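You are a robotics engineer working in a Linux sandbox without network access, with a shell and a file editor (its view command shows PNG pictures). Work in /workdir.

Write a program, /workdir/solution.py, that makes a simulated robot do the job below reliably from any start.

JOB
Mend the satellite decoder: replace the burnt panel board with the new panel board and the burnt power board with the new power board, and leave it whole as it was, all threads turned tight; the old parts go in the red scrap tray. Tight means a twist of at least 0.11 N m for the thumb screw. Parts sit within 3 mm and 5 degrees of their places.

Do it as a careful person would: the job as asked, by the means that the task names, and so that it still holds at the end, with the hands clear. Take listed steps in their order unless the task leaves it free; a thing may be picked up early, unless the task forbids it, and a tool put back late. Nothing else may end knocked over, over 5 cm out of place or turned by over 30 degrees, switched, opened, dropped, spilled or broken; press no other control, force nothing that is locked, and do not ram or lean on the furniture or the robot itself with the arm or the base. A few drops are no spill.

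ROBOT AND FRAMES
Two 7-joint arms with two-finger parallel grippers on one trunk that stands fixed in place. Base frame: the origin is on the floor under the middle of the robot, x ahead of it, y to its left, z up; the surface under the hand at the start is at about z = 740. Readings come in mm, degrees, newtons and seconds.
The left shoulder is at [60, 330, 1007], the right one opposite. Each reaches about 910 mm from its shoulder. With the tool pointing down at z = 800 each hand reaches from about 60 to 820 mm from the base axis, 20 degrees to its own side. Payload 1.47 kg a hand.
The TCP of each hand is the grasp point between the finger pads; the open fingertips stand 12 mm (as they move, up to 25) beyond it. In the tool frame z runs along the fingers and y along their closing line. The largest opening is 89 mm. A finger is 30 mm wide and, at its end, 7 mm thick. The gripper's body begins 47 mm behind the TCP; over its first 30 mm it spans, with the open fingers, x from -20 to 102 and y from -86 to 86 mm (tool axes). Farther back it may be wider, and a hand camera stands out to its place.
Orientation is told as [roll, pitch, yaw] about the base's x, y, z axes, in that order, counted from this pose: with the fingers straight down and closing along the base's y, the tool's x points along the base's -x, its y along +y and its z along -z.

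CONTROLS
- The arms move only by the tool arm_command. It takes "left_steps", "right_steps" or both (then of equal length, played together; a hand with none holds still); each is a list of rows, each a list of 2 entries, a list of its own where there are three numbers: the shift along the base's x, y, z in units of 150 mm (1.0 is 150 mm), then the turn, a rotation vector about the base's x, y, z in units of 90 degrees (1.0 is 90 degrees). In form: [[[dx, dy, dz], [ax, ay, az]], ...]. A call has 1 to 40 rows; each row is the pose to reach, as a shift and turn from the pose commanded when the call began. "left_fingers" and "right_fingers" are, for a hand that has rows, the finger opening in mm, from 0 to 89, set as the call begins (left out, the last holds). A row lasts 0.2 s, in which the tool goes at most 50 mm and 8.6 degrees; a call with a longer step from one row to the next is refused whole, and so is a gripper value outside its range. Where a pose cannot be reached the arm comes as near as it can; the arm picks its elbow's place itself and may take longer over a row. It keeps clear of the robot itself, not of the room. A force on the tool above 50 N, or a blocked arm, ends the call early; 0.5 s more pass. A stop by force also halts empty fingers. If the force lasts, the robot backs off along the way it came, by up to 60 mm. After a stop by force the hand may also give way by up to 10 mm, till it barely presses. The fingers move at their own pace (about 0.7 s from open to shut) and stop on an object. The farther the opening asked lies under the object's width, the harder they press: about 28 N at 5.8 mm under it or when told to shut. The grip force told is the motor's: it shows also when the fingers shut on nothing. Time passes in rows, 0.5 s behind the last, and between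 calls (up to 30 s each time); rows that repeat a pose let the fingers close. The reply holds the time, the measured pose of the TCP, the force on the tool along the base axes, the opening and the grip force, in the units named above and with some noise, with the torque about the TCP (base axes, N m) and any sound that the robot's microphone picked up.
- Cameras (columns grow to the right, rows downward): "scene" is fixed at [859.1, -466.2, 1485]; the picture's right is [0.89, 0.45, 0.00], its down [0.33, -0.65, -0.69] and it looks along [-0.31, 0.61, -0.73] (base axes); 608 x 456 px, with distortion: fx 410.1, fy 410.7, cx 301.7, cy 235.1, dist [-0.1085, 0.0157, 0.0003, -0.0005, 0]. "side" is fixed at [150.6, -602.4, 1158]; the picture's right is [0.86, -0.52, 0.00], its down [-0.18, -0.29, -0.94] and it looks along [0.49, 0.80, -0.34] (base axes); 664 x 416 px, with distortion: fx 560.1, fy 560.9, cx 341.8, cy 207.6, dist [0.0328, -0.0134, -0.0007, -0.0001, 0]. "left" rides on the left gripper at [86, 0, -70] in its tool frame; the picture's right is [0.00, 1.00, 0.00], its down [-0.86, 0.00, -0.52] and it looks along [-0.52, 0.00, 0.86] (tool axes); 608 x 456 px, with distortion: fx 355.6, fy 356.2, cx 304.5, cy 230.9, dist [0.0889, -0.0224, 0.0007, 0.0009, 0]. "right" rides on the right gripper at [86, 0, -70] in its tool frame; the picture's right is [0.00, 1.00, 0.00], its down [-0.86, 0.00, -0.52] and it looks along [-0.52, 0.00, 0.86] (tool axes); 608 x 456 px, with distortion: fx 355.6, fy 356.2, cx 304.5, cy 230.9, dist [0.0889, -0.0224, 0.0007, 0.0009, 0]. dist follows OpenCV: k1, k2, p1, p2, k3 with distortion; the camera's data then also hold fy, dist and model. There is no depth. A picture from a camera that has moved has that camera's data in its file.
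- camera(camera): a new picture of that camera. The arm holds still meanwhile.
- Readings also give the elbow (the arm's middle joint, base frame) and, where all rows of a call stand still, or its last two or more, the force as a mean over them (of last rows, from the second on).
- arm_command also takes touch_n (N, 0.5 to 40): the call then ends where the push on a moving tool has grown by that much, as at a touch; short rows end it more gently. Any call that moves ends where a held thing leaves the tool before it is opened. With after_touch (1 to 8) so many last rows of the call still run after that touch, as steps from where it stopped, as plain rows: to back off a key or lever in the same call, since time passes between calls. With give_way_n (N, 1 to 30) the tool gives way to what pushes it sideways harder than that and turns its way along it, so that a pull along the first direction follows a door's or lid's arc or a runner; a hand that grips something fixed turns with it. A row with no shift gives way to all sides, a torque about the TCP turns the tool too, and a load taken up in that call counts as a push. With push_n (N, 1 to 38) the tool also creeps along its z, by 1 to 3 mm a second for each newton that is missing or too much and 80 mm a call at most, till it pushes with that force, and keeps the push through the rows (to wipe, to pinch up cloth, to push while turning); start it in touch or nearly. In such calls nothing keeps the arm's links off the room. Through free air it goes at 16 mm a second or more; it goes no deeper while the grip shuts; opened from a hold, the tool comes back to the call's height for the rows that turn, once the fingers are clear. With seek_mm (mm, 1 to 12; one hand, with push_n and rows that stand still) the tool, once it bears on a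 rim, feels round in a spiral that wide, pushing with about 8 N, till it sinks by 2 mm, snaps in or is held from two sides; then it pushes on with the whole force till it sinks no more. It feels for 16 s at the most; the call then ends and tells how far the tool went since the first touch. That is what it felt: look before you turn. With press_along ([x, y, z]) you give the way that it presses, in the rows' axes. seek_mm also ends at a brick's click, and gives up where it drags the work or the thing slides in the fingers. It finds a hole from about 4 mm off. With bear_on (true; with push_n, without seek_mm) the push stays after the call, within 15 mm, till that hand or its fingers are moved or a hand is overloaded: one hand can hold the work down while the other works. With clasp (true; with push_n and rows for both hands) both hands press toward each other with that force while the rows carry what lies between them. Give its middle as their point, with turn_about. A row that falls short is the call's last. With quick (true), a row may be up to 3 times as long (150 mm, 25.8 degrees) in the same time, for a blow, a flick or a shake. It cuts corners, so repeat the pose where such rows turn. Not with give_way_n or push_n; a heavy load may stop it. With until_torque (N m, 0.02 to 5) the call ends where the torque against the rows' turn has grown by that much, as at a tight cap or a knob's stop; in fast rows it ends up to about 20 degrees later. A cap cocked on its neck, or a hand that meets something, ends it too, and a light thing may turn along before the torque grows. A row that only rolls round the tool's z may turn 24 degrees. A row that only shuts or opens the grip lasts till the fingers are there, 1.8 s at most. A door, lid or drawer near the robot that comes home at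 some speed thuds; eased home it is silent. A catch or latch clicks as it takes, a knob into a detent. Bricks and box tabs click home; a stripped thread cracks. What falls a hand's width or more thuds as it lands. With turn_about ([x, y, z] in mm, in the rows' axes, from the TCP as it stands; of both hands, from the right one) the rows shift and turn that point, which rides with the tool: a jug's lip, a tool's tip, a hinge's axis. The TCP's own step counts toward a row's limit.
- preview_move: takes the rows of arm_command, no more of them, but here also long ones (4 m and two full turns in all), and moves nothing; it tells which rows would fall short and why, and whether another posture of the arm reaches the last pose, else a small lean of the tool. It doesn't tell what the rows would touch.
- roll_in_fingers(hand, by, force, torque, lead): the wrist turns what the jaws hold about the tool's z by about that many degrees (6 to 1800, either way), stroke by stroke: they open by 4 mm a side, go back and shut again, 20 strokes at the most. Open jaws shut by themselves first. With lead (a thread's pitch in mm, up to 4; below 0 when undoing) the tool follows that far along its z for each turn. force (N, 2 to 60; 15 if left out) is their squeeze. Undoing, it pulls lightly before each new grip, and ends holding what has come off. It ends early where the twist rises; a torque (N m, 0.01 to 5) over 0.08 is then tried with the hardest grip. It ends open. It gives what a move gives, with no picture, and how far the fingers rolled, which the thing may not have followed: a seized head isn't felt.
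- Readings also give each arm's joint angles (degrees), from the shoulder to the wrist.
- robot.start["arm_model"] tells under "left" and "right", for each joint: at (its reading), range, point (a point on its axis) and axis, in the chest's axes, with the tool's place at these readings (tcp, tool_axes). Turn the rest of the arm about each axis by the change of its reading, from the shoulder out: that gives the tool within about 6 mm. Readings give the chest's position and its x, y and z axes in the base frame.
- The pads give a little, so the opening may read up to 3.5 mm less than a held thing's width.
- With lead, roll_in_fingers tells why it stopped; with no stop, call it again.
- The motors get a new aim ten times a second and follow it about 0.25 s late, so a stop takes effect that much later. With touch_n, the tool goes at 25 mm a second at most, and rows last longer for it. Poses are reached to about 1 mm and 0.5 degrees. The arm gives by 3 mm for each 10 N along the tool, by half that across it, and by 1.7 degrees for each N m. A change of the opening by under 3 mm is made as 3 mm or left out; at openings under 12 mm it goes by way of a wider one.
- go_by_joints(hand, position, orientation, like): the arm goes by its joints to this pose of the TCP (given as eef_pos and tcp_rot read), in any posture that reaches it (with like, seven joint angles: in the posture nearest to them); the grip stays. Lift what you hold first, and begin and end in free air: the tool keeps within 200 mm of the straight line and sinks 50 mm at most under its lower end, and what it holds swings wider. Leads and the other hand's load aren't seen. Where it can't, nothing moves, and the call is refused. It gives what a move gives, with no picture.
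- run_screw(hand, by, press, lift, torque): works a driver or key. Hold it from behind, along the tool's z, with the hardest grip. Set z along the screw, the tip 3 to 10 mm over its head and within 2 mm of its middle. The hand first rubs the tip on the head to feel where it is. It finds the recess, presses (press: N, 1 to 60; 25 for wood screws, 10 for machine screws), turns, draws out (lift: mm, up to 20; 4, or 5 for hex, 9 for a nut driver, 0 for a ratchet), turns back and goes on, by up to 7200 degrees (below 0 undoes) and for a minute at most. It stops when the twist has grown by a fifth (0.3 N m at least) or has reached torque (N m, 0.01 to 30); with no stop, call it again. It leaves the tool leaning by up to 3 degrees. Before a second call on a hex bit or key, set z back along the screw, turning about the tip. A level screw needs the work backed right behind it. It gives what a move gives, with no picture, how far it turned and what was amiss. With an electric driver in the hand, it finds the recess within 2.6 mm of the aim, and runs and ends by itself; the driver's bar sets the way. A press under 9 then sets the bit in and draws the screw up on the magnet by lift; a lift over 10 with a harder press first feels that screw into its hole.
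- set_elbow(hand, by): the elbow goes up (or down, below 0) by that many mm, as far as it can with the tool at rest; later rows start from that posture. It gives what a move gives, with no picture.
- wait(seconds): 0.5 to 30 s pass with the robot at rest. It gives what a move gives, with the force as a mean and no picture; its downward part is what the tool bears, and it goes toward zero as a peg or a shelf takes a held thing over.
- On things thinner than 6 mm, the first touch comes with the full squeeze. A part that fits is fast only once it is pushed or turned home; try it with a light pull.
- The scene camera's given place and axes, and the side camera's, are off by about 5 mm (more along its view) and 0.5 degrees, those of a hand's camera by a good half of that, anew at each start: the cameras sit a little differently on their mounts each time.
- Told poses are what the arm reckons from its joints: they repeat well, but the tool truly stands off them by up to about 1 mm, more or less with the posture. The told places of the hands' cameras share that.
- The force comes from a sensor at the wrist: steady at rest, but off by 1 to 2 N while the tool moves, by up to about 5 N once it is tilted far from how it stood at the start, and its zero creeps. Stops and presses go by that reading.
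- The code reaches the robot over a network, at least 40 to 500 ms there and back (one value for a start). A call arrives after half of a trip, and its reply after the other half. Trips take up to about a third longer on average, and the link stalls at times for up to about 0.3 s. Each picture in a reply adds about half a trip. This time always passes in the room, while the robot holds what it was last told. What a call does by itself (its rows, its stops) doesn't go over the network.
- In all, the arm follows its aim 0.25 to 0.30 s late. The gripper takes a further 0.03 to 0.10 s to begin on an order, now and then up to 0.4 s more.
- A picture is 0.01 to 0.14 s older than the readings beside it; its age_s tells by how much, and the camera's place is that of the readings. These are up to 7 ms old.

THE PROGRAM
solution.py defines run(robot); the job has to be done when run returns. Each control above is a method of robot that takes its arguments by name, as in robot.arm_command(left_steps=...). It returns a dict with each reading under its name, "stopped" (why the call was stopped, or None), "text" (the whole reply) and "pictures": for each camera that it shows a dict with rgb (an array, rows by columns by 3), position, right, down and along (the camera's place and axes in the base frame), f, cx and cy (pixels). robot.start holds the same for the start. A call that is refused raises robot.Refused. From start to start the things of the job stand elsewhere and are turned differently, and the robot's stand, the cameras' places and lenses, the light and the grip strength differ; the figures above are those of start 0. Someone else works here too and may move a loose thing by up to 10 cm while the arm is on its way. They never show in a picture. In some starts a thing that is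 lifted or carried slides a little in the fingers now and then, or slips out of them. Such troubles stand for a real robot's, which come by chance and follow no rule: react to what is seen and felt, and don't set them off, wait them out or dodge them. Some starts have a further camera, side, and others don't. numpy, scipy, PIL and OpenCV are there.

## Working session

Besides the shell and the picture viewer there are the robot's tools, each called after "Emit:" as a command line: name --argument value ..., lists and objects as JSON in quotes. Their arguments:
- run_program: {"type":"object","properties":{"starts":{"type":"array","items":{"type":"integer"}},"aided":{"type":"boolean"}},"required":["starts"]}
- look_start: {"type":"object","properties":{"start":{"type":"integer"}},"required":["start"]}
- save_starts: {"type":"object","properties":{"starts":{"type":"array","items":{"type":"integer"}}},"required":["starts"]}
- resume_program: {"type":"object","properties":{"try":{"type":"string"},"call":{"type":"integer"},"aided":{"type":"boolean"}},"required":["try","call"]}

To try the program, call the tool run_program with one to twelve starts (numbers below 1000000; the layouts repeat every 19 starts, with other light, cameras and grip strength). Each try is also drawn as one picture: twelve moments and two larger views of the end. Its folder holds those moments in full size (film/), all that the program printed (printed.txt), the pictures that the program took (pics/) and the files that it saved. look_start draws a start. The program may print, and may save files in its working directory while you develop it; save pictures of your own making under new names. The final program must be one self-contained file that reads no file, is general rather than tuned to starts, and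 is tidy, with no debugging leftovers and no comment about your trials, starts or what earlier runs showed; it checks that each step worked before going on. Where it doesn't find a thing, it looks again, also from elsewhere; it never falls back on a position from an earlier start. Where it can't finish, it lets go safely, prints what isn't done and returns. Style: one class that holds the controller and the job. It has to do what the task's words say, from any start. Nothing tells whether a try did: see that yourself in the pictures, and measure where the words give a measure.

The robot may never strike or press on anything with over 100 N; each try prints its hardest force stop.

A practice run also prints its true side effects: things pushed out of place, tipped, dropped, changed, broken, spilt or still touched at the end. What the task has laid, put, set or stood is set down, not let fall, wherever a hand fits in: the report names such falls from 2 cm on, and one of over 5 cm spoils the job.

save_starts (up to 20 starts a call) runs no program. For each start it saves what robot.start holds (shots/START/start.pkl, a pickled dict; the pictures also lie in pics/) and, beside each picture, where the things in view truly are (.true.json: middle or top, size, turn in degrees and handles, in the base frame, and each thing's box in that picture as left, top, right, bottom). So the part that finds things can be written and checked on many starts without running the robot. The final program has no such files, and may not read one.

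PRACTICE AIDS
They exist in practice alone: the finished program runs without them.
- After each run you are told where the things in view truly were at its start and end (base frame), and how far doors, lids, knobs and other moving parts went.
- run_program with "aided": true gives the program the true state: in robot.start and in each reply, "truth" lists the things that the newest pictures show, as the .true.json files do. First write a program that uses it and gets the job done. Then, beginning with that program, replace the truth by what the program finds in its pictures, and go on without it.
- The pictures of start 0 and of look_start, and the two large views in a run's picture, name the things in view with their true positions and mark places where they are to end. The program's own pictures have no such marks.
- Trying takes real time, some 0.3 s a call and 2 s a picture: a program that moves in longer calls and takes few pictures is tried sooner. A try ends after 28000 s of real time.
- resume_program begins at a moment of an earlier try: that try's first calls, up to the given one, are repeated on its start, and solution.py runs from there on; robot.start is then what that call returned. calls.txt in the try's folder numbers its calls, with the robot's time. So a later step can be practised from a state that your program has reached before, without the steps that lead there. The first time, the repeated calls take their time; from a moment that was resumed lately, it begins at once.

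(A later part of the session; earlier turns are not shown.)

```bash
cd /workdir && cat src/c_arm.py && sed -n 1,400p src/d_job.py
```

```text
# ---------------------------------------------------------------- the arms

def arm_of(start, hand):
    told = start["arm_model"][hand]
    chest, tool = shift(*start["chest position"]), shift(*told["tcp"])
    chest[:3, :3] = Rotation.from_matrix(np.transpose(start["chest axes"])).as_matrix()
    tool[:3, :3] = Rotation.from_matrix(np.transpose(told["tool_axes"])).as_matrix()
    return SimpleNamespace(points=apply(chest, told["point"]), axes=unit(apply(axes_of(chest), told["axis"])),
                           angles=np.array(told["at"]), ends=np.array(told["range"]), tool=chest @ tool)


def forward(arm, angles):
    """The tool's pose at these joint angles, and a point and the direction of each joint's axis."""
    pose, points, axes = np.eye(4), [], []
    for point, axis, angle in zip(arm.points, arm.axes, angles - arm.angles):
        points.append(apply(pose, point))
        axes.append(pose[:3, :3] @ axis)
        joint = turn(*axis * angle)
        joint[:3, 3] = point - apply(joint, point)
        pose = pose @ joint
    return pose @ arm.tool, np.array(points), np.array(axes)


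def bearing_of(arm, point):
    return np.degrees(np.arctan2(*(point - arm.points[0])[1::-1]))


def posture(arm, goal):
    """Joint angles, elbow up, that reach a pose of the tool; None where there are none."""
    bearing = bearing_of(arm, goal[:3, 3]) * arm.axes[0, 2]
    for swivel in (0, 25, -25):
        angles = np.array([bearing, 10, swivel, 90, 0, 80, 0], float)
        pose, _, axes = forward(arm, angles)
        angles[6] = turn_of(goal @ inverse(pose)) @ axes[6]
        for _ in range(20):
            pose, points, axes = forward(arm, angles)
            miss = np.r_[(goal - pose)[:3, 3] / 300, np.radians(turn_of(goal @ inverse(pose)))]
            if length(miss) < 1e-3:
                break
            rates = np.c_[np.cross(axes, pose[:3, 3] - points) / 300, axes].T * (1, 1, 0, 1, 1, 1, 1)
            change = np.degrees(np.linalg.solve(rates.T @ rates + 1e-4 * np.eye(7), rates.T @ miss))
            angles = wrap(angles + change * min(1, 25 / np.abs(change).max()))
        else:
            return None
        if leeway(arm, angles) > 3:
            return angles
    return None


def leeway(arm, angles):
    """By how many degrees a posture stays off the joints' ends and off the stretched elbow."""
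    return min((angles - arm.ends[:, 0]).min(), (arm.ends[:, 1] - angles).min(), angles[3] - 15)


def twist(arm, a, b):
    """About how far the tool turns about the vertical on its way from one posture to another."""
    return (b - a) @ forward(arm, (a + b) / 2)[2][:, 2]


# ---------------------------------------------------------------- the job

HOVER = TABLE + 150  # an empty hand moves freely above this height
CLEAR = 26  # a carried thing passes over small things at this height above the table
BENCH = on_table(450, -20, -90)  # where both hands can work on the decoder
BEHIND = 175  # how far the cover is drawn back to come free of the decoder
# Places of the cover's front edge: aside, back and turned. The cover is hardly wider than the decoder, so
# one of its sides goes on first and is laid against the decoder before the other one follows.
SLIDE_ON = ([(-4, 160, 5)],
            [(-4, 141, 5), (1.5, 141, 5), (2.2, 133, 2), (2.5, 122, 0)],
            [(0, 120, 0), (0, 3, 0)])
STROKE, PITCH = 320, 0.7
TIGHT, FIRM = 0.13, 0.2  # N m: the twist that has to be felt, and the most that a last turn may give
SEEN = 0.65  # the share of a thing's edges that has to show


def sliding(aside, back, yaw):
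    """The cover's pose in the decoder's frame on its way on or off: just clear of the rear wall and the table."""
    up, tilt = np.interp(back, (34, 75, 122), (11, 7.5, 4.2)), np.interp(back, (34, 75), (0, 4))
    return shift(aside, back - 70, up) @ turn(z=yaw) @ turn(x=-tilt) @ shift(y=70)


class Mender:
    """Drives the two arms and does the job. A step that goes wrong raises RuntimeError and is tried again."""

    def __init__(self, robot):
        self.robot, self.reading = robot, robot.start
        self.arms = {hand: arm_of(robot.start, hand) for hand in HANDS}
        self.gains, self.mounts, self.held = {}, {}, {}
        self.case, self.cover = vented("decoder", DECODER), vented("cover", COVER)
        self.plug, self.tray = link_plug(), part("scrap tray", TRAY, level=True)
        self.old_panel = panel_board("burnt panel board", "brown")
        self.new_panel = panel_board("new panel board", "green")
        self.old_power = power_board("burnt power board", "brown")
        self.new_power = power_board("new power board", "yellow")
        self.parts = [self.case, self.cover, self.plug, self.tray,
                      self.old_panel, self.new_panel, self.old_power, self.new_power]
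        for item in (self.cover, self.plug, self.old_panel, self.old_power):
            item.inside = True
        self.home = self.clutter = None
        self.strokes_left = dict.fromkeys(SCREWS, 8)

    # ------------------------------------------------------------ moving

    def tool(self, hand):
        pose = shift(*self.reading[hand + "_eef_pos"])
        pose[:3, :3] = Rotation.from_euler("xyz", self.reading[hand + "_tcp_rot"], degrees=True).as_matrix()
        return pose @ DOWN

    def angles(self, hand):
        return np.array(self.reading[hand + "_joint angles"])

    def opening(self, hand):
        return self.reading[hand + "_grip_width"]

    def load(self, hand):
        return -self.reading[hand + "_wrist_force"][2]

    def command(self, hand, steps, fingers=None, **options):
        """Play steps (a shift and a rotation vector each); returns why the arm stopped early, if it did."""
        options[hand + "_steps"] = (np.array(steps, float) / [[150], [90]]).tolist()
        if fingers is not None:
            options[hand + "_fingers"] = fingers
        self.reading = self.robot.arm_command(**options)
        return self.reading["stopped"]

    def follow(self, hand, poses, fingers=None, **options):
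        start = self.tool(hand)
        steps = [((pose - start)[:3, 3], turn_of(pose @ inverse(start))) for pose in poses]
        return self.command(hand, steps + steps[-1:], fingers, **options)

    def set_fingers(self, hand, opening):
        self.command(hand, np.zeros((1, 2, 3)), opening)

    def move(self, hand, goal, fingers=None, pace=40):
        stopped = self.follow(hand, poses_between(self.tool(hand), goal, pace), fingers)
        require(not stopped, stopped)

    def feel(self, hand, goal, force, pace=4):
        """Move on till the tool is there or touches something; returns how far it stays off."""
        self.follow(hand, poses_between(self.tool(hand), goal, pace), touch_n=force)
        return length((goal - self.tool(hand))[:3, 3])

    def lower(self, hand, goal, force, beyond=5, pace=2.5):
        """Line up over the goal and sink till the tool bears on something; returns its height over the goal."""
        height = (self.tool(hand) - goal)[2, 3]
        heights = np.linspace(height, -beyond, int(np.clip((height + beyond) / pace + 2, 2, 39)))
        self.follow(hand, [shift(z=z) @ goal for z in heights[1:]], touch_n=force)
        return (self.tool(hand) - goal)[2, 3]

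    def rise(self, hand, height=HOVER):
        if self.tool(hand)[2, 3] < height - 5:
            self.move(hand, at_least(height, self.tool(hand)))

    def swing(self, hand, goal):
        """Go by the joints to a pose, or a little short of it if it is just out of reach."""
        inward = unit((self.arms[hand].points[0] - goal[:3, 3]) * (1, 1, 0))
        for _ in range(6):
            angles = posture(self.arms[hand], goal)
            if angles is not None:
                break
            goal = shift(*15 * inward) @ goal
        require(angles is not None, f"the {hand} arm cannot reach its goal")
        orientation = Rotation.from_matrix((goal @ DOWN)[:3, :3]).as_euler("xyz", degrees=True)
        self.reading = self.robot.go_by_joints(hand=hand, position=goal[:3, 3].tolist(),
                                               orientation=orientation.tolist(), like=angles.tolist())
        require(not self.reading["stopped"], self.reading["stopped"])

    def travel(self, hand, goal):
        """Go by the joints, well above the table, to a pose up there; higher up if there is no such way."""
        self.rise(hand)
        try:
            self.swing(hand, goal)
        except self.robot.Refused:
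            self.rise(hand, HOVER + 70)
            self.swing(hand, goal @ shift(z=-70))
            self.move(hand, goal)

    def park(self, hand):
        goal = sight((450, 370 * SIDE[hand], TABLE), 455, 45 * SIDE[hand], -18)
        if not close(self.tool(hand), goal, 10, 5):
            self.travel(hand, goal)

    def strain(self, hand, *poses):
        """How awkward it is for a hand to take these poses one after the other."""
        arm, cost = self.arms[hand], 0.0
        before, ease = self.angles(hand), 120
        for pose in poses:
            angles = posture(arm, pose)
            if angles is None:
                return np.inf
            camera = apply(pose, (102, 0, -47))
            cost += max(25 - leeway(arm, angles), 0) + (twist(arm, before, angles) / ease) ** 2
            cost += 0.3 * max(length((camera - BENCH[:3, 3])[:2] / (1, 2)) - 220, 0) + max(TABLE + 60 - camera[2], 0)
            before, ease = angles, 50
        return cost

    # ------------------------------------------------------------ looking

    def view(self, hand):
        picture = self.robot.camera(camera=hand)["pictures"][hand]
        if hand not in self.gains:
            self.gains[hand] = white_balance(picture["rgb"])
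        return view_of(picture, self.gains[hand], self.mounts.get(hand, np.eye(4)), self.opening(hand))

    def look(self, hand, point, distance, yaws=range(0, 360, 30), leans=(0, 20)):
        """Turn a hand's camera on a point; returns whether the arm can do that."""
        goals = [sight(point, distance, yaw, lean) for yaw, lean in product(yaws, leans)]
        costs = [self.strain(hand, goal) + 30 * length(goal[:2, 2]) for goal in goals]
        if min(costs) == np.inf:
            return False
        self.travel(hand, goals[np.argmin(costs)])
        if hand not in self.held and self.opening(hand) < 80:
            self.set_fingers(hand, 89)
        return True

    def survey(self, ahead=450):
        """Pictures of the whole table; notes where it is not bare."""
        views = []
        for hand in HANDS:
            self.park(OTHER[hand])
            self.look(hand, (ahead, 110 * SIDE[hand], TABLE), 455, [10 * SIDE[hand]], [-21])
            views.append(self.view(hand))
            self.park(hand)
            views.append(self.view(hand))
        self.clutter = np.max([plan([view], "table", 0) for view in views], 0) <= 0
        return views

    def where(self, item):
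        return self.case.pose @ item.seat if item.inside else item.pose

    def others(self, item):
        """The other things that are known to lie about."""
        return [other for other in self.parts
                if other is not item and other.pose is not None and not other.inside and other.grip is None]

    def candidates(self, views, item):
        alike = [area(other.shape, other.pose) for other in self.others(item)
                 if other.shape.paint[0] == item.shape.paint[0]]
        return candidates(views, item, np.any(alike, 0))

    def scenery(self, item):
        """Models of the large things against which an item may be seen."""
        return [model(other.shape, other.pose) for other in self.others(item) if other.shape.paint[0] == PAINT["grey"]]

    def hints(self, item):
        """Where to look for a thing: where it was last, then wherever the table shows its like."""
        if item.pose is not None:
            yield floating(item, item.pose, 0)
        for ahead in (450, 380):
            yield from self.candidates(self.survey(ahead), item)[:3]

    def at_decoder(self, item, pose):
        return (area(item.shape, pose, 15) & area(self.case.shape, self.case.pose)).any()

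    def in_place(self, item):
        off = inverse(self.case.pose @ item.seat) @ item.pose
        if item is self.cover:
            off[0, 3] /= 4  # its sides leave it no play, but hide the decoder's own
        return close(off, np.eye(4), 3.2, 4)

    def inspect(self, hand, item, pose):
        """Look closely for a thing near this pose, from all round if it may lean on the decoder; is it there?"""
        for _ in range(3):
            aim, distance = middle_of(item, pose), 330 if item.shape.high.max() > 90 else 235
            plain = item.level or not self.at_decoder(item, pose)
            sides = [range(0, 360, 30)] if plain else [(yaw - 15, yaw + 15) for yaw in (0, 120, 240)]
            views = [self.view(hand) for yaws in sides if self.look(hand, aim, distance, yaws)]
            if not views:
                break
            poses = [pose, *self.candidates(views[:1], item)[:4]] + ([] if plain else [self.case.pose @ item.seat])
            thing = recognise(views, item, poses, self.scenery(item))
            if thing.score < SEEN:
                break
            pose = thing.pose
            if length(middle_of(item, pose) - aim) < 50:
                item.pose, item.view = pose, views[-1]
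                return True
        return False

    def find(self, hand, item):
        """Make sure that a thing's pose is known from a close look."""
        item = self.case if item.inside else item
        if item.view is None:
            require(any(self.inspect(hand, item, pose) for pose in self.hints(item)),
                    f"the {item.name} is nowhere to be seen")
            if item is not self.case and self.in_place(item):
                self.set_inside(item, item is not self.plug)

    def confirm(self, hand, item):
        """Check from where the hand is that a thing still lies where it was found, and refine its pose."""
        item = self.case if item.inside else item
        view, thing = self.view(hand), model(item.shape, item.pose, LOOSE)
        if not item.level:
            fit([view, item.view], [thing, *self.scenery(item)], REACHES[2:])
        thing.slack = NUDGED
        fit([view], [thing, *self.scenery(item)])
        require(thing.score > SEEN, f"the {item.name} is not where it was")
        item.pose = thing.pose

    def calibrate(self, hand):
        """Find how a hand's camera sits on its mount, by looking at the decoder from all round."""
        if hand in self.mounts:
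            return
        self.park(OTHER[hand])
        self.find(hand, self.case)
        views, point, arm = [], middle_of(self.case, self.case.pose), self.arms[hand]
        for yaw in (30, 120, 240, 330):
            self.look(hand, point, 300, [bearing_of(arm, point) + SIDE[hand] * yaw + off for off in (-20, 0, 20)])
            views.append(self.view(hand))
            views[-1].slack = SAME_ARM
            self.clutter &= plan(views[-1:], "table", 0) <= 0
        thing = model(self.case.shape, floating(self.case, on_table(*self.case.pose[:2, 3], yaw_of(self.case.pose)), 0), FLAT)
        mount = fit(views, [thing], REACHES, MOUNTED)
        require(thing.score > 0.75, "the decoder did not stay in place while it was measured")
        self.mounts[hand], self.case.pose = mount, thing.pose

    def measure(self, hand, item, thing):
        """Measure a part against the decoder in the pictures of both hands."""
        views = [self.view(hand), self.view(OTHER[hand])]
        views[1].slack = OTHER_ARM
        case, scenery = model(self.case.shape, self.case.pose, KNOWN), self.scenery(self.case)
        if item is self.cover:
            case, scenery = model(shape(*SHELL), self.case.pose, BRUSHED), []
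            fit(views[:1], [thing, model(case.shape, case.pose)], REACHES[2:])
            thing.pose, thing.slack = by_its_slots(views[0], thing.pose), MEASURED
        fit(views, [thing, case, model(gripper(self.opening(hand)), self.tool(hand)), *scenery], REACHES[2:])
        require(case.score > SEEN, "the decoder is not where it was")
        require(thing.score > SEEN, f"the {item.name} is not where it should be")
        self.case.pose, item.pose = case.pose, thing.pose

    def measure_held(self, hand):
        item, tool = self.held[hand], self.tool(hand)
        self.measure(hand, item, model(item.shape, tool @ item.in_hand, PINCHED, tool))
        item.in_hand = inverse(tool) @ item.pose

    # ------------------------------------------------------------ handling

    def set_inside(self, item, inside):
        item.pose, item.inside = self.case.pose @ item.seat, inside
        hidden = [box for other in self.parts if other.inside for box in repainted(other.shape, "any", other.seat[:3, 3])]
        self.case.shape = DECODER if self.cover.inside else shape(*BASE.boxes, *hidden)
        self.case.paint = "grey" if self.cover.inside else "mixed"

    def has_hold(self, hand):
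        return abs(self.opening(hand) - self.held[hand].grip.width) < 1.5 + self.held[hand].grip.width / 20

    def check_hold(self, hand):
        item = self.held[hand]
        item.pose = self.tool(hand) @ item.in_hand
        require(self.has_hold(hand), f"the {hand} hand has no proper hold of the {item.name}")

    def take_hold(self, hand, item, grip):
        self.set_fingers(hand, grip.shut)
        x, _, z = (inverse(self.tool(hand)) @ self.where(item) @ grip.pose)[:3, 3]
        self.held[hand], item.grip, item.in_hand = item, grip, shift(x, 0, z) @ inverse(grip.pose)
        self.check_hold(hand)

    def let_go(self, hand):
        item = self.held.pop(hand)
        item.pose = self.tool(hand) @ item.in_hand
        self.set_fingers(hand, item.grip.opening)
        item.grip = item.view = None
        self.rise(hand)

    def easiest_grip(self, hand, item, goals):
        """The cost and the grip with which a hand best takes a thing to one of these poses."""
        pose, choices = self.where(item), [(np.inf, None)]
        for grip in item.grips:
            tool = pose @ grip.pose
            if tool[2, 2] < -0.68:
                cost = grip.cost + min(self.strain(hand, tool, goal @ grip.pose) for goal in goals)
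                if item.view and not item.inside:
                    fingertips = area(shape(*gripper(grip.opening + 10).boxes[1::4]), tool) & ~area(item.shape, pose, 5)
                    cost += np.sum(plan([item.view], "table", 4)[fingertips] < 0) + 60 * grip.misses
                    cost += 1500 * overlap(gripper(grip.opening), tool, self.scenery(item)) ** 0.7
                    cost += 25 * max(TABLE - 2.5 - apply(tool, gripper(grip.opening).corners)[..., 2].min(), 0)
                choices.append((cost, grip))
        return min(choices, key=lambda choice: choice[0])

    def pick(self, hand, item, goals):
        grip = self.easiest_grip(hand, item, goals)[1]
        require(grip, f"the {hand} hand cannot grip the {item.name} as it lies")
        goal = self.where(item) @ grip.pose
        self.travel(hand, goal @ shift(z=min((HOVER - goal[2, 3]) / goal[2, 2], -100)))
        self.confirm(hand, item)
        goal = self.where(item) @ grip.pose
        grip.misses += 1
        self.move(hand, goal @ shift(z=-45), grip.opening, pace=20)
        if self.feel(hand, goal, 4) > 3:
            if not item.inside and item.shape.paint[0] != PAINT["grey"] and self.at_decoder(item, item.pose):
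                self.draw_out(hand, item, goal)
            raise RuntimeError(f"something is in the way of the fingers at the {item.name}")
        self.take_hold(hand, item, grip)
        grip.misses -= 1

    def draw_out(self, hand, item, tool):
        """Draw a thing away from the decoder's walls, under the tips of the shut fingers."""
        middle = middle_of(item, item.pose)
        place = apply(inverse(self.case.pose), middle)[:2] / (110, 72)
        wall = np.abs(place).argmax()
        way = self.case.pose[:3, wall] * np.sign(place[wall]) * np.sign(abs(place[wall]) - 1)
        press = shift(*middle + 6 * way) @ axes_of(tool) @ shift(z=-24)
        self.move(hand, tool @ shift(z=-50))
        self.move(hand, shift(z=45) @ press, 0, pace=8)
        self.lower(hand, press, 3)
        self.follow(hand, poses_between(self.tool(hand), shift(*22 * way) @ self.tool(hand), 2), push_n=5)

    def take_out(self, hand):
        """Draw the held part out of the decoder."""
        item = self.held[hand]
        self.move(hand, shift(z=12) @ self.tool(hand), pace=3)
        self.check_hold(hand)
        self.set_inside(item, False)

    def skimming(self, item, pose, margin):
        """The pose at the height at which a carried thing just clears what lies about there."""
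        near = area(item.shape, pose, margin)
        tops = [corners_of(other, other.pose)[:, 2].max() - TABLE + 9 for other in self.others(item)
                if (near & area(other.shape, other.pose)).any()]
        return floating(item, pose, max([CLEAR, *tops]))

    def carry(self, hand, pose):
        """Bring what a hand holds over this pose, no higher than it has to go."""
        item, arm, start = self.held[hand], self.arms[hand], self.tool(hand)
        pace = max(length((pose - item.pose)[:3, 3]) / 20, 8)
        path = [self.skimming(item, step @ item.in_hand, pace + 10) @ inverse(item.in_hand)
                for step in (start, *poses_between(start, pose @ inverse(item.in_hand), pace))]
        path[0] = at_least(start[2, 3], path[0])
        path = [at_least(max(other[2, 3] - 25 * abs(n - m) for m, other in enumerate(path)), step)
                for n, step in enumerate(path)]
        angles = posture(arm, path[-1])
        require(angles is not None, f"the {hand} arm cannot bring the {item.name} to its goal")
        if path[0][2, 3] > start[2, 3] + 1:
            self.move(hand, path[0], pace=15)
        if abs(twist(arm, self.angles(hand), angles)) < 155:
            self.follow(hand, path[1:])
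            self.check_hold(hand)
        if not close(self.tool(hand), path[-1], 8, 3):
            self.travel(hand, at_least(HOVER + 20, path[-1]))
            self.move(hand, path[-1])
        self.check_hold(hand)

    def set_down(self, hand, pose, leeway=5):
        item = self.held[hand]
        goal = pose @ inverse(item.in_hand)
        if self.tool(hand)[2, 3] > goal[2, 3] + 45:
            self.move(hand, shift(z=35) @ goal)
        height = self.lower(hand, goal, max(self.load(hand), 0) + 2.5, beyond=8, pace=4)
        self.check_hold(hand)
        require(height < leeway, f"the {item.name} has come down on something")
        self.let_go(hand)

    def slide_cover(self, hand, places):
        """Move the held cover along the decoder; if the table is bare, too low for a fall to throw its screws out."""
        behind = floating(self.cover, self.case.pose @ shift(y=BEHIND), 0)
        lowest = 0 if close(behind, self.cover_spot(), 10, 3) else self.skimming(self.cover, behind, 8)[2, 3]
        edge = inverse(self.case.pose) @ self.tool(hand) @ self.cover.in_hand @ shift(y=-70)
```

```bash
cd /workdir && sed -n 400,740p src/d_job.py
```

```text
        edge = inverse(self.case.pose) @ self.tool(hand) @ self.cover.in_hand @ shift(y=-70)
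        places, path = [(edge[0, 3], edge[1, 3] + 70, yaw_of(edge)), *places], []
        for start, goal in zip(places, places[1:]):
            path += [start, start, *np.linspace(start, goal, int(abs(goal[1] - start[1]) / 12) + 2)]
        self.follow(hand, [at_least(lowest, self.case.pose @ sliding(*place)) @ inverse(self.cover.in_hand)
                           for place in path])
        self.check_hold(hand)

    def carry_cover(self, hand, pose):
        """Slide the held cover off the decoder, as far as it is still on it, and bring it over a pose."""
        place = inverse(self.case.pose) @ self.cover.pose
        if close(place, sliding(0, np.clip(place[1, 3], 0, BEHIND), 0), 18, 8) and abs(place[2, 0]) < 0.05:
            self.slide_cover(hand, [(0, BEHIND, 0)])
        if not close(self.cover.pose, pose, 15, 6):
            self.carry(hand, pose)

    def free_spot(self, hand, item, wanted, margin=45, reach=150, room=None):
        """The pose near the wanted one at which a thing, and any room that it needs, has the table to itself."""
        taken = ndimage.binary_opening(self.clutter & ~area(DECODER, self.home, 15) & ~area(DECODER, self.case.pose, 15))
        for other in self.others(item):
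            taken |= area(other.shape, other.pose)
        away = length(CELLS - wanted[:2, 3], axis=2)
        under, around, beside = (mean_under(taken, body, axes_of(wanted), outer=rim)
                                 for body, rim in ((item.shape, 3), (item.shape, margin), (room or item.shape, 10)))
        stretch = np.maximum(length(CELLS - self.arms[hand].points[0, :2], axis=2) - 700, 0)
        cost = away + 1e5 * under + 4000 * around + 130 * (beside > 0.001) + 5 * stretch
        cell = np.unravel_index(np.where(away < reach, cost, np.inf).argmin(), away.shape)
        return floating(item, wanted if away[cell] < CELL else shift(*CELLS[cell] - wanted[:2, 3]) @ wanted, 0)

    def snap_in(self, hand):
        """Push the held plug home; returns whether it is fast, by its snap or else by a light pull."""
        self.lower(hand, self.tool(hand), 26, beyond=22, pace=1)
        snapped, home = "snap" in self.reading["text"], self.tool(hand)
        if not snapped:
            self.move(hand, shift(z=6) @ home, pace=2)
        return (snapped or self.load(hand) > 2) and self.lower(hand, home, max(self.load(hand), 0) + 4) < 3

    def line_up(self, hand):
        """Bring the held part over its place in the decoder, and the other hand's camera to where it sees that."""
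        item, watcher = self.held[hand], OTHER[hand]
        if item is self.cover:
            self.carry_cover(hand, self.case.pose @ shift(y=BEHIND))
            self.look(watcher, apply(self.case.pose, (-100, 60, 30)), 350, [-70, -80], [22])
            for places in SLIDE_ON:
                self.measure_held(hand)
                self.slide_cover(hand, places)
        else:
            self.carry(hand, self.case.pose @ item.seat)
            self.look(watcher, apply(self.case.pose @ item.seat, (0, 0, 20)), 350,
                      [180 + SIDE[watcher] * yaw for yaw in (45, 60)], [33])
            self.measure_held(hand)

    def seat(self, hand):
        """Put the held part into its place in the decoder, while the other hand watches."""
        item = self.held[hand]
        self.line_up(hand)
        for aside in ((0, 0), (0, 0), (0.8, 0.8), (-0.8, 0.8), (0.8, -0.8), (-0.8, -0.8)):
            self.move(hand, self.case.pose @ shift(z=item.entry + 7) @ item.seat @ inverse(item.in_hand), pace=15)
            self.measure_held(hand)
            height = self.lower(hand, self.case.pose @ shift(*aside) @ item.seat @ inverse(item.in_hand), 3.5)
            self.check_hold(hand)
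            if (height < item.entry + 2 and self.snap_in(hand)) if item is self.plug else height < 2.7:
                break
            self.move(hand, shift(z=item.entry + 12 - height) @ self.tool(hand), pace=8)
        else:
            raise RuntimeError(f"the {item.name} does not go in")
        self.let_go(hand)
        self.measure(hand, item, model(item.shape, self.case.pose @ item.seat, SETTLED))
        require(self.in_place(item), f"the {item.name} does not sit right")
        self.set_inside(item, True)

    def hand_over(self, giver, poses):
        """Pass a board that is held by its edges to the other hand, which takes it by its top."""
        item, taker = self.held[giver], OTHER[giver]
        edges = item.grip
        top = min(item.grips[:2], key=lambda grip: grip.pose[:3, 0] @ edges.pose[:3, 0])
        self.carry(giver, min(poses, key=lambda pose: self.strain(giver, pose @ edges.pose) + self.strain(
            taker, pose @ top.pose, self.case.pose @ item.seat @ top.pose)))
        self.set_fingers(taker, 24)
        self.travel(taker, item.pose @ top.pose @ shift(z=-90))
        views = [self.view(taker), self.view(giver)]
        views[1].slack = OTHER_ARM
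        thing = model(item.shape, item.pose, np.add(PINCHED, 1), self.tool(giver))
        fit(views, [thing, *[model(gripper(self.opening(hand)), self.tool(hand)) for hand in HANDS]], REACHES[2:])
        require(thing.score > SEEN, f"the {item.name} has shifted in the fingers")
        item.pose = thing.pose
        self.move(taker, item.pose @ top.pose @ shift(z=-20), pace=20)
        require(self.feel(taker, item.pose @ top.pose, 5) < 3, f"the fingers have run into the {item.name}")
        self.set_fingers(taker, top.shut)
        require(abs(self.opening(taker) - top.width) < 1.6, f"the {taker} hand has missed the {item.name}'s edge")
        self.held[taker], item.grip, item.in_hand = self.held.pop(giver), top, inverse(top.pose)
        self.set_fingers(giver, edges.opening)
        self.move(giver, self.tool(giver) @ shift(z=-80))
        self.park(giver)
        self.check_hold(taker)

    # ------------------------------------------------------------ the thumb screws

    def reach_screw(self, hand, screw, way):
        """Put the open fingers round a screw's head, with the wrist wound up for a stroke."""
        self.park(OTHER[hand])
        self.find(hand, self.case)
        grip = (*screw, SCREW_TOP + 14)
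        wound = turn(z=bearing_of(self.arms[hand], apply(self.case.pose, grip)) + 180 - way * STROKE / 2) @ DOWN
        self.travel(hand, shift(*apply(self.case.pose, grip) + (0, 0, 130)) @ wound)
        self.confirm(hand, self.case)
        goal = shift(*apply(self.case.pose, grip)) @ wound
        self.move(hand, shift(z=24) @ goal, 28, pace=30)
        require(self.feel(hand, goal, 4) < 3, "something is in the way of the fingers at the screw")

    def stroke(self, hand, way, fingers, **options):
        """Set the fingers, then turn along the thread: 1 undoes, -1 does up."""
        shares = way * np.clip(np.arange(-3, 15) / 14, 0, 1)
        stopped = self.command(hand, [((0, 0, k * PITCH * STROKE / 360), (0, 0, k * STROKE)) for k in shares],
                               fingers, **options)
        require(options or not stopped, stopped)
        require(fingers or abs(self.opening(hand) - 16) < 3, "the screw's head is not between the fingers")
        return stopped

    def unscrew(self, hand, screw):
        """Undo a screw and leave it standing in the cover's hole."""
        self.reach_screw(hand, screw, 1)
        if not self.strokes_left[screw]:  # one that has dropped back into its thread needs a turn inward first
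            self.stroke(hand, 1, 28)
            self.stroke(hand, -1, 0)
            self.strokes_left[screw] = 2
        while self.strokes_left[screw]:
            self.stroke(hand, 1, 0)
            self.strokes_left[screw] -= 1
            if self.strokes_left[screw]:
                self.stroke(hand, -1, 28)
        self.set_fingers(hand, 28)

    def roll(self, hand, by, torque):
        """Do up a screw with the hardest grip; returns whether the twist has risen to this torque."""
        self.reading = self.robot.roll_in_fingers(hand=hand, by=by, torque=torque, lead=PITCH)
        return "rose to the torque" in self.reading["text"]

    def tighten(self, screw, hand="right"):
        self.reach_screw(hand, screw, -1)
        for _ in range(9):
            if self.stroke(hand, -1, 0, until_torque=0.08):
                break
            self.stroke(hand, 1, 28)
        require(any(self.roll(hand, 720, TIGHT) for _ in range(3)), "the screw has not come tight")
        self.roll(hand, 60, FIRM)

    # ------------------------------------------------------------ the steps

    def look_round(self):
        views = self.survey()
        for item in (self.case, self.tray, self.new_panel, self.new_power):
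            item.pose = next(iter(self.candidates(views, item)), None)
        require(self.case.pose is not None, "no decoder is to be seen")

    def move_decoder(self, wanted, *leeway):
        hand = min(HANDS, key=lambda hand: self.easiest_grip(hand, self.case, [wanted])[0])
        self.calibrate(hand)
        self.find(hand, self.case)
        if self.home is None:
            self.home = self.case.pose
        goal = self.free_spot(hand, self.case, wanted, *leeway)
        self.pick(hand, self.case, [goal])
        self.carry(hand, goal)
        self.set_down(hand, goal)
        self.find(hand, self.case)
        require(close(self.case.pose, goal, 8, 5), "the decoder does not stand where it was put")

    def fetch_decoder(self):
        self.move_decoder(BENCH, 45, 150, shape(*DECODER.boxes, *repainted(COVER, "any", (0, BEHIND, 0))))

    def return_decoder(self):
        self.survey()
        self.move_decoder(self.home, 0, 40)

    def cover_spot(self):
        return self.free_spot("right", self.cover, self.case.pose @ shift(y=BEHIND), 5, 400)

    def take_cover_off(self, hand="right"):
        self.park(OTHER[hand])
        self.find(hand, self.cover)
        if self.cover.inside:
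            for screw in SCREWS:
                self.unscrew(hand, screw)
        self.pick(hand, self.cover, [self.cover_spot()])
        if self.cover.inside:
            start = self.tool(hand)
            self.move(hand, shift(z=8) @ start, pace=3)
            if self.load(hand) > 3.8:
                self.lower(hand, start, 8)
                raise RuntimeError("a screw still holds the cover")
            self.set_inside(self.cover, False)
        self.carry_cover(hand, self.cover_spot())
        self.set_down(hand, self.cover_spot())
        self.case.view = None

    def pull_plug(self, hand="right"):
        helper = OTHER[hand]
        self.find(hand, self.case)
        self.find(hand, self.plug)
        spot = self.free_spot(hand, self.plug, on_table(490, -240, -90))
        self.pick(hand, self.plug, [spot])
        if self.plug.inside:
            press = self.case.pose @ shift(-57, 17, 37.6) @ turn(z=90) @ turn(x=-35) @ DOWN @ shift(z=-24)
            press = min((press, press @ turn(z=180)), key=lambda pose: self.strain(helper, pose))
            self.travel(helper, press @ shift(z=-100))
            self.move(helper, shift(z=12) @ press, 0, pace=20)
            require(abs(self.lower(helper, press, 5)) < 6, "the decoder is not under the hand that holds it down")
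            self.move(helper, shift(z=-6) @ self.tool(helper), pace=2)
            self.take_out(hand)
            self.move(helper, shift(z=30) @ self.tool(helper) @ shift(z=-80))
            self.park(helper)
        self.carry(hand, spot)
        self.set_down(hand, spot)

    def bare_floor(self, view):
        """The cells of the tray's floor on which nothing lies."""
        return area(TRAY_FLOOR, self.tray.pose) & (plan([view], "red", 4) >= 0)

    def scrap(self, item, hand="right"):
        self.park(OTHER[hand])
        self.find(hand, self.tray)
        self.find(hand, item)
        pose = self.where(item)
        if (np.abs(middle_of(item, inverse(self.tray.pose) @ pose)) < (85, 55, 25)).all():
            return
        bare = self.bare_floor(self.tray.view)
        lying = turn(z=-yaw_of(pose)) @ shift(*-middle_of(item, pose)) @ pose
        places = [floating(item, self.tray.pose @ shift(x, y) @ turn(z=yaw) @ lying, 4)
                  for x, y, yaw in product((-50, -20, 20, 50), (-30, 0, 30), range(0, 360, 90))]
        places = [place for place in places
                  if (np.abs(corners_of(item, inverse(self.tray.pose) @ place))[:, :2] < (88, 58)).all()]
        self.pick(hand, item, places)
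        if item.inside:
            self.take_out(hand)
        place = min(places, key=lambda place: self.strain(hand, place @ item.grip.pose)
                    - 40 * bare[area(item.shape, place, 4)].mean())
        self.carry(hand, place)
        view, around = self.view(hand), area(item.shape, place, 40) & bare
        floor = np.insert(CELLS[around], 2, TABLE + 4, 1)
        hidden = cast(view.eye[:3, 3], floor, [model(item.shape, item.pose)])[1] < 1
        require(np.mean(self.bare_floor(view)[around] | hidden) > 0.7, "the tray is not where it was")
        self.set_down(hand, place, leeway=20)
        self.tray.view = None
        self.find(hand, self.tray)
        require(self.bare_floor(self.tray.view).sum() < bare.sum() - 60, f"the {item.name} is not in the tray")

    def put_in(self, item, hand):
        self.park(OTHER[hand])
        self.find(hand, item)
        if item.inside:
            return
        if not self.at_decoder(item, item.pose):
            if item is self.cover:
                self.case.view = None  # the cover will hide the decoder, so this hand measures it beforehand
            self.find(hand, self.case)
        if item is self.new_panel:
            flat = abs(item.pose[2, 1]) > 0.9 and item.pose[2, 3] < TABLE + 13
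            face = 0 if item.pose[2, 1] > 0 else 180
            poses = [floating(item, on_table(420, 170, yaw) @ turn(x=45) @ turn(z=face), 62)
                     for yaw in range(-60, 61, 15)]
            self.pick(hand, item, poses)
            require(flat and abs(item.grip.pose[0, 3]) > 40, f"the {item.name} has to be laid down and gripped anew")
            self.hand_over(hand, poses)
            self.seat(OTHER[hand])
        else:
            self.pick(hand, item, [self.case.pose @ item.seat])
            self.seat(hand)

    def clear_hands(self):
        """Put down what the hands hold, draw them back, and take no thing's place for granted any more."""
        for hand in sorted(HANDS, key=lambda hand: hand in self.held):
            item = self.held.get(hand)
            if item is None:
                self.set_fingers(hand, min(self.opening(hand) + 14, 89))
                if self.tool(hand)[2, 3] < HOVER - 5:
                    self.move(hand, self.tool(hand) @ shift(z=-60))
            elif item.inside or not self.has_hold(hand):
                self.let_go(hand)
            elif item is self.cover:
                self.carry_cover(hand, self.cover_spot())
                self.set_down(hand, self.cover_spot(), leeway=np.inf)
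            else:
                level = turn(z=yaw_of(self.tool(hand) @ DOWN)) @ DOWN @ item.in_hand
                level = level @ turn(x=35 if item.grip.width < 5 else 0)  # a board on its edge is to lie flat
                near = item.pose[:2, 3] if item is self.case else (400, 260 * SIDE[hand])
                spot = self.free_spot(hand, item, shift(*near) @ axes_of(level), 30)
                self.carry(hand, spot)
                self.set_down(hand, spot, leeway=np.inf)
            self.park(hand)
        for item in self.parts:
            item.view = None

    def steps(self):
        return [("find the decoder", self.look_round),
                ("bring the decoder within reach of both hands", self.fetch_decoder),
                *[(f"set up the {hand} camera", self.calibrate, hand) for hand in HANDS],
                ("take the cover off", self.take_cover_off),
                ("pull the link plug", self.pull_plug),
                ("put the burnt panel board in the tray", self.scrap, self.old_panel),
                ("fit the new panel board", self.put_in, self.new_panel, "left"),
                ("put the link plug back", self.put_in, self.plug, "right"),
                ("put the burnt power board in the tray", self.scrap, self.old_power),
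                ("fit the new power board", self.put_in, self.new_power, "left"),
                ("put the cover back", self.put_in, self.cover, "right"),
                *[(f"tighten thumb screw {number}", self.tighten, screw) for number, screw in enumerate(SCREWS, 1)],
                ("put the decoder back where it stood", self.return_decoder),
                ("draw the hands clear", self.clear_hands)]

    def attempt(self, name, action, *arguments):
        try:
            action(*arguments)
            return True
        except (RuntimeError, self.robot.Refused) as trouble:
            print(f"Trying to {name}: {trouble}")
            return False

    def mend(self):
        steps = self.steps()
        for done, step in enumerate(steps):
            for _ in range(8):
                if self.attempt(*step):
                    break
                self.attempt("draw the hands clear", self.clear_hands)
            else:
                print("Not done:", "; ".join(name for name, *_ in steps[done:]))
                return
        print("The decoder is mended.")


def run(robot):
    Mender(robot).mend()
```

View /workdir/v/a.png

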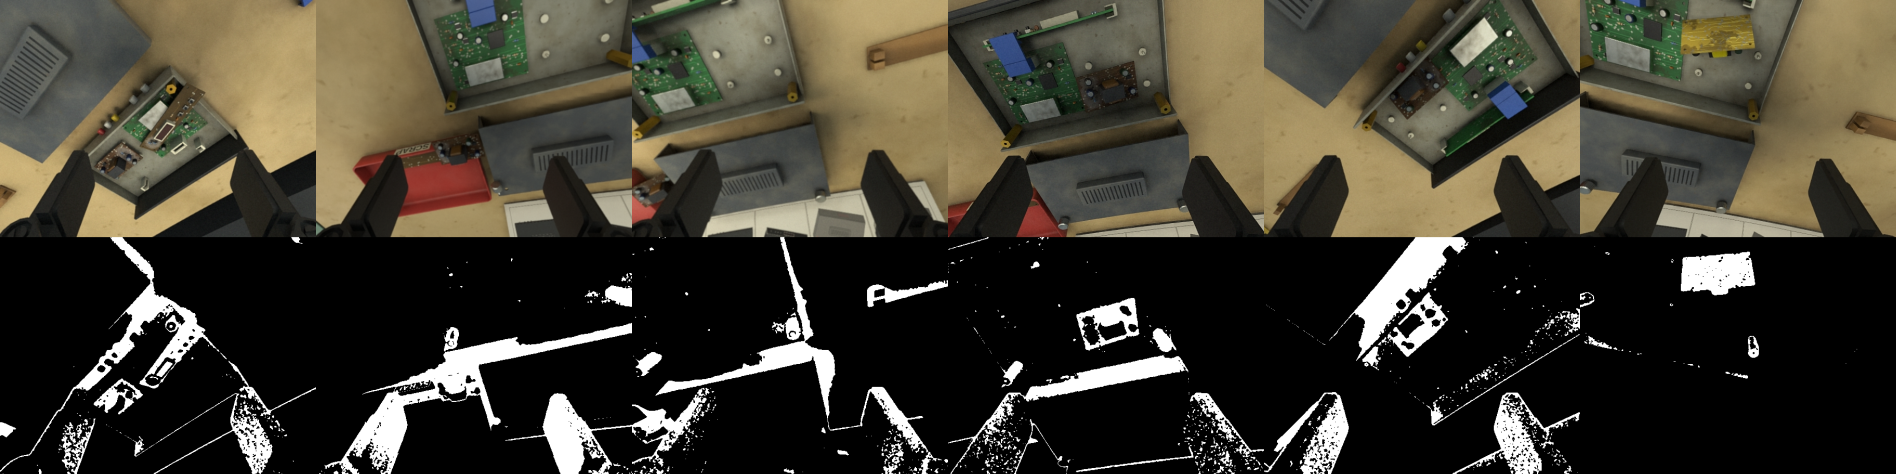

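```bash
cd /workdir/dev && cat t9.py cases.py t26.py; python cases.py; cat ../build.py; nproc
```

```text
from zoom import *
from copy import copy
def renew(s):
    b=s.boxes
    for S in (PANEL,POWER,PLUG,COVER,DECODER,TRAY):
        if len(b)==len(S.boxes) and np.allclose(b[0][1:],S.boxes[0][1:],atol=1) and b[0][0]==S.boxes[0][0]: return S
    if len(b)>=len(BASE.boxes) and b[0]==BASE.boxes[0]: return shape(*BASE.boxes,*b[13:])
    return shape(*b)
def fresh(run,n):
    k,V,T=getf(run,n)
    for v in V: v.eye=getattr(v,'before',v.eye)
    for t in T: t.pose=getattr(t,'before',t.pose); t.shape=renew(t.shape)
    return k,V,T
if __name__=='__main__':
  for run,ns in (('017_start0',(152,155,166,169,179)),('017_start3',(150,153,164,167)),('017_start5',(153,156)),('017_start18',(152,155))):
    for n in ns:
        k,V,T=fresh(run,n); t0=time.time()
        if k=='measure': V[1].slack=(2,2,2,.3,.3,.3)
        fit(V,T,(3,2.5,2,1.5,1,1)); d=inverse(T[0].before)@T[0].pose
        print(run,n,k,f'{T[0].score:.2f} {T[1].score:.2f}',d[:3,3],turn_of(d),desc(inverse(T[1].pose)@T[0].pose)+' '+desc(T[1].pose) if k=='measure' else desc(T[0].pose),f'{time.time()-t0:.2f}s')
  for s in (0,3,5,18):
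    for g in (1,):
        k,V,T=fresh(f'017_start{s}',41)
        for v in V: v.image=(150*(v.image/150)**g).astype(np.float32)
        m=fit(V,T,(20, 14, 9, 6, 4, 2.5, 1.5, 1, 1),MOUNTED); G=[]
        for v in V:
            e=outline(v,T[0],T); a,_,f,_=edge_gaps(v,T[0].pose,e,1); sg=np.sign(e.contrast[:,0]-e.contrast[:,2]); G+=list((a*sg)[f&~e.fine])
        print(s,g,f'{T[0].score:.2f} med {np.median(G):.2f} mad {np.median(np.abs(G-np.median(G))):.3f}',m[:3,3],turn_of(m))
import re,glob,os,pickle
N={'cover':'vented cover'}
def cases(pat='0*'):
    out=[]
    for f in sorted(glob.glob(f'/workdir/runs/{pat}/log.txt')):
        T={};n=0;run=f.split('/')[3];L=open(f).read().split('\n')
        for l in L:
            m=re.match(r'\s+T (.*?) (\[.*)',l)
            if m: T[m[1]]=eval(m[2])
            m=re.match(r'(\d+) ',l)
            if m: n=int(m[1])
            m=re.match(r'\s+recognise (.*?) ([2-6]) \d+s (.*)',l)
            if m and m[1]!='cover' and m[1] in T and os.path.exists(f'/workdir/runs/{run}/f_{n:03d}.pkl'): out.append((run,n,m[1],T[m[1]][0],T['decoder base'][0]))
    return out
if __name__=='__main__':
    d={}
    for r,n,k,t,b in cases(): d.setdefault((r,k,tuple(round(v/8) for v in t[:3])),[t,[]])[1].append(n)
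    for (r,k,_),(t,ns) in d.items(): print(r,k,t,ns)
from t9 import *
ims=[]
for run,n,i in (('037_start42',138,1),('031_start8',456,0),('031_start9',318,0),('031_start11',223,0),('031_start33',238,1),('031_start34',347,0)):
    k,V,T=getf(run,n); v=V[i]
    red, green, blue = np.moveaxis(cv2.GaussianBlur(v.image, (0, 0), 1) + 2, 2, 0)
    warm, cool, light = np.log(red / green), np.log(blue / green), green / np.percentile(green, 80)
    m=(np.abs(warm-.25)<.2)&(warm-cool>.18)&(light<.62) if 'burnt' in k else painted(v,'yellow')>0
    im=np.clip(v.image[...,::-1],0,255).astype(np.uint8)
    ims.append(cv2.resize(np.vstack([im,np.dstack([m*255]*3).astype(np.uint8)]),None,fx=.52,fy=.52,interpolation=cv2.INTER_AREA))
cv2.imwrite('/workdir/v/a.png',np.hstack(ims))
029_start1 new panel board (400.0, -22.0, 765.0, -91.0, 4) [190, 206, 217, 233, 244, 260, 271]
029_start3 new panel board (346.0, -62.0, 758.0, -92.0, 90) [170, 186, 202]
029_start3 new panel board (338.0, -63.0, 758.0, -90.0, 89) [218, 234, 250]
029_start3 new panel board (330.0, -64.0, 758.0, -89.0, 89) [266]
029_start33 new panel board (416.0, 148.0, 744.0, 16.0, 90) [169]
029_start34 new panel board (393.0, -11.0, 757.0, -89.0, 93) [189, 205, 221, 237, 253, 269, 285]
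029_start4 new panel board (421.0, 69.0, 755.0, -113.0, 87) [173]
029_start5 new panel board (417.0, 58.0, 766.0, -79.0, 68) [189]
029_start5 new panel board (409.0, 103.0, 759.0, -85.0, 89) [239, 255]
030_start34 new panel board (393.0, -11.0, 757.0, -89.0, 93) [189]
030_start34 new panel board (409.0, -8.0, 751.0, -107.0, 90) [209]
031_start11 burnt power board (479.0, 57.0, 768.0, -93.0, 15) [223]
031_start11 new power board (467.0, 162.0, 752.0, -91.0, 0) [263]
031_start33 burnt power board (501.0, 9.0, 767.0, -90.0, 25) [238]
031_start33 burnt power board (490.0, 17.0, 769.0, -88.0, 18) [260]
031_start34 new power board (445.0, 22.0, 762.0, -70.0, 123) [347, 361, 377, 386, 395, 404, 413]
031_start8 burnt power board (587.0, -134.0, 780.0, -90.0, 0) [456]
031_start9 burnt power board (623.0, -179.0, 766.0, -90.0, 26) [318, 329, 367, 373, 384, 422, 433, 444, 519]
037_start42 burnt panel board (456.0, -39.0, 766.0, -75.0, 83) [138, 144, 162, 168, 186, 204, 222, 228, 234, 247, 265]
037_start53 new power board (468.0, 32.0, 766.0, -90.0, 0) [237]
037_start63 new power board (434.0, 72.0, 752.0, -13.0, 0) [231]
"""build.py final | dev [troubles=N] [last=K] [resume=RUN:CALL]"""
import sys,glob,base64,pickle,zlib
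src=''.join(open(f).read() for f in sorted(glob.glob('/workdir/src/*.py')))
if sys.argv[1]=='dev':
    o=dict(a.split('=') for a in sys.argv[2:]); st=None; first=0
    if 'resume' in o:
        r,first=o['resume'].split(':'); s=pickle.loads(zlib.decompress(open(f'/workdir/runs/{r}/state_{first}.pkl','rb').read()))
        for p in s['parts']: p.view=None
        s['reading']={k:v for k,v in s['reading'].items() if k not in('pictures','truth')}
        st=base64.b64encode(zlib.compress(pickle.dumps(s))).decode()
    src+=f"\nTROUBLES, LAST, FIRST = {o.get('troubles',99)}, {o.get('last')}, {first}\nSTATE = {st!r}\nSEED = {o.get('seed',0)}\nDROPS = { {k.split(':')[0]:int(k.split(':')[1]) for k in o.get('drop','').split(',') if k} }\n"+open('/workdir/dev/wrap.py').read()
    if 'extra' in o: src+=open(o['extra']).read()
import dis,builtins
code=compile(src,'solution.py','exec'); G={}; import os; cwd=os.getcwd(); os.chdir('/tmp'); exec(code,G); os.chdir(cwd)
def walk(c):
    for i in dis.get_instructions(c):
        if i.opname=='LOAD_GLOBAL' and i.argval not in G and not hasattr(builtins,i.argval) and i.argval not in('SPY','RNG'): raise SystemExit(f'UNDEFINED {i.argval} in {c.co_name}')
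    for k in c.co_consts:
        if hasattr(k,'co_code'): walk(k)
walk(code); import re
for n in set(re.findall(r'self\.(\w+)\(',src)):
    if not hasattr(G['Mender'],n): raise SystemExit('UNDEFINED self.'+n)
pass; open('/workdir/solution.py','w').write(src)
2
```

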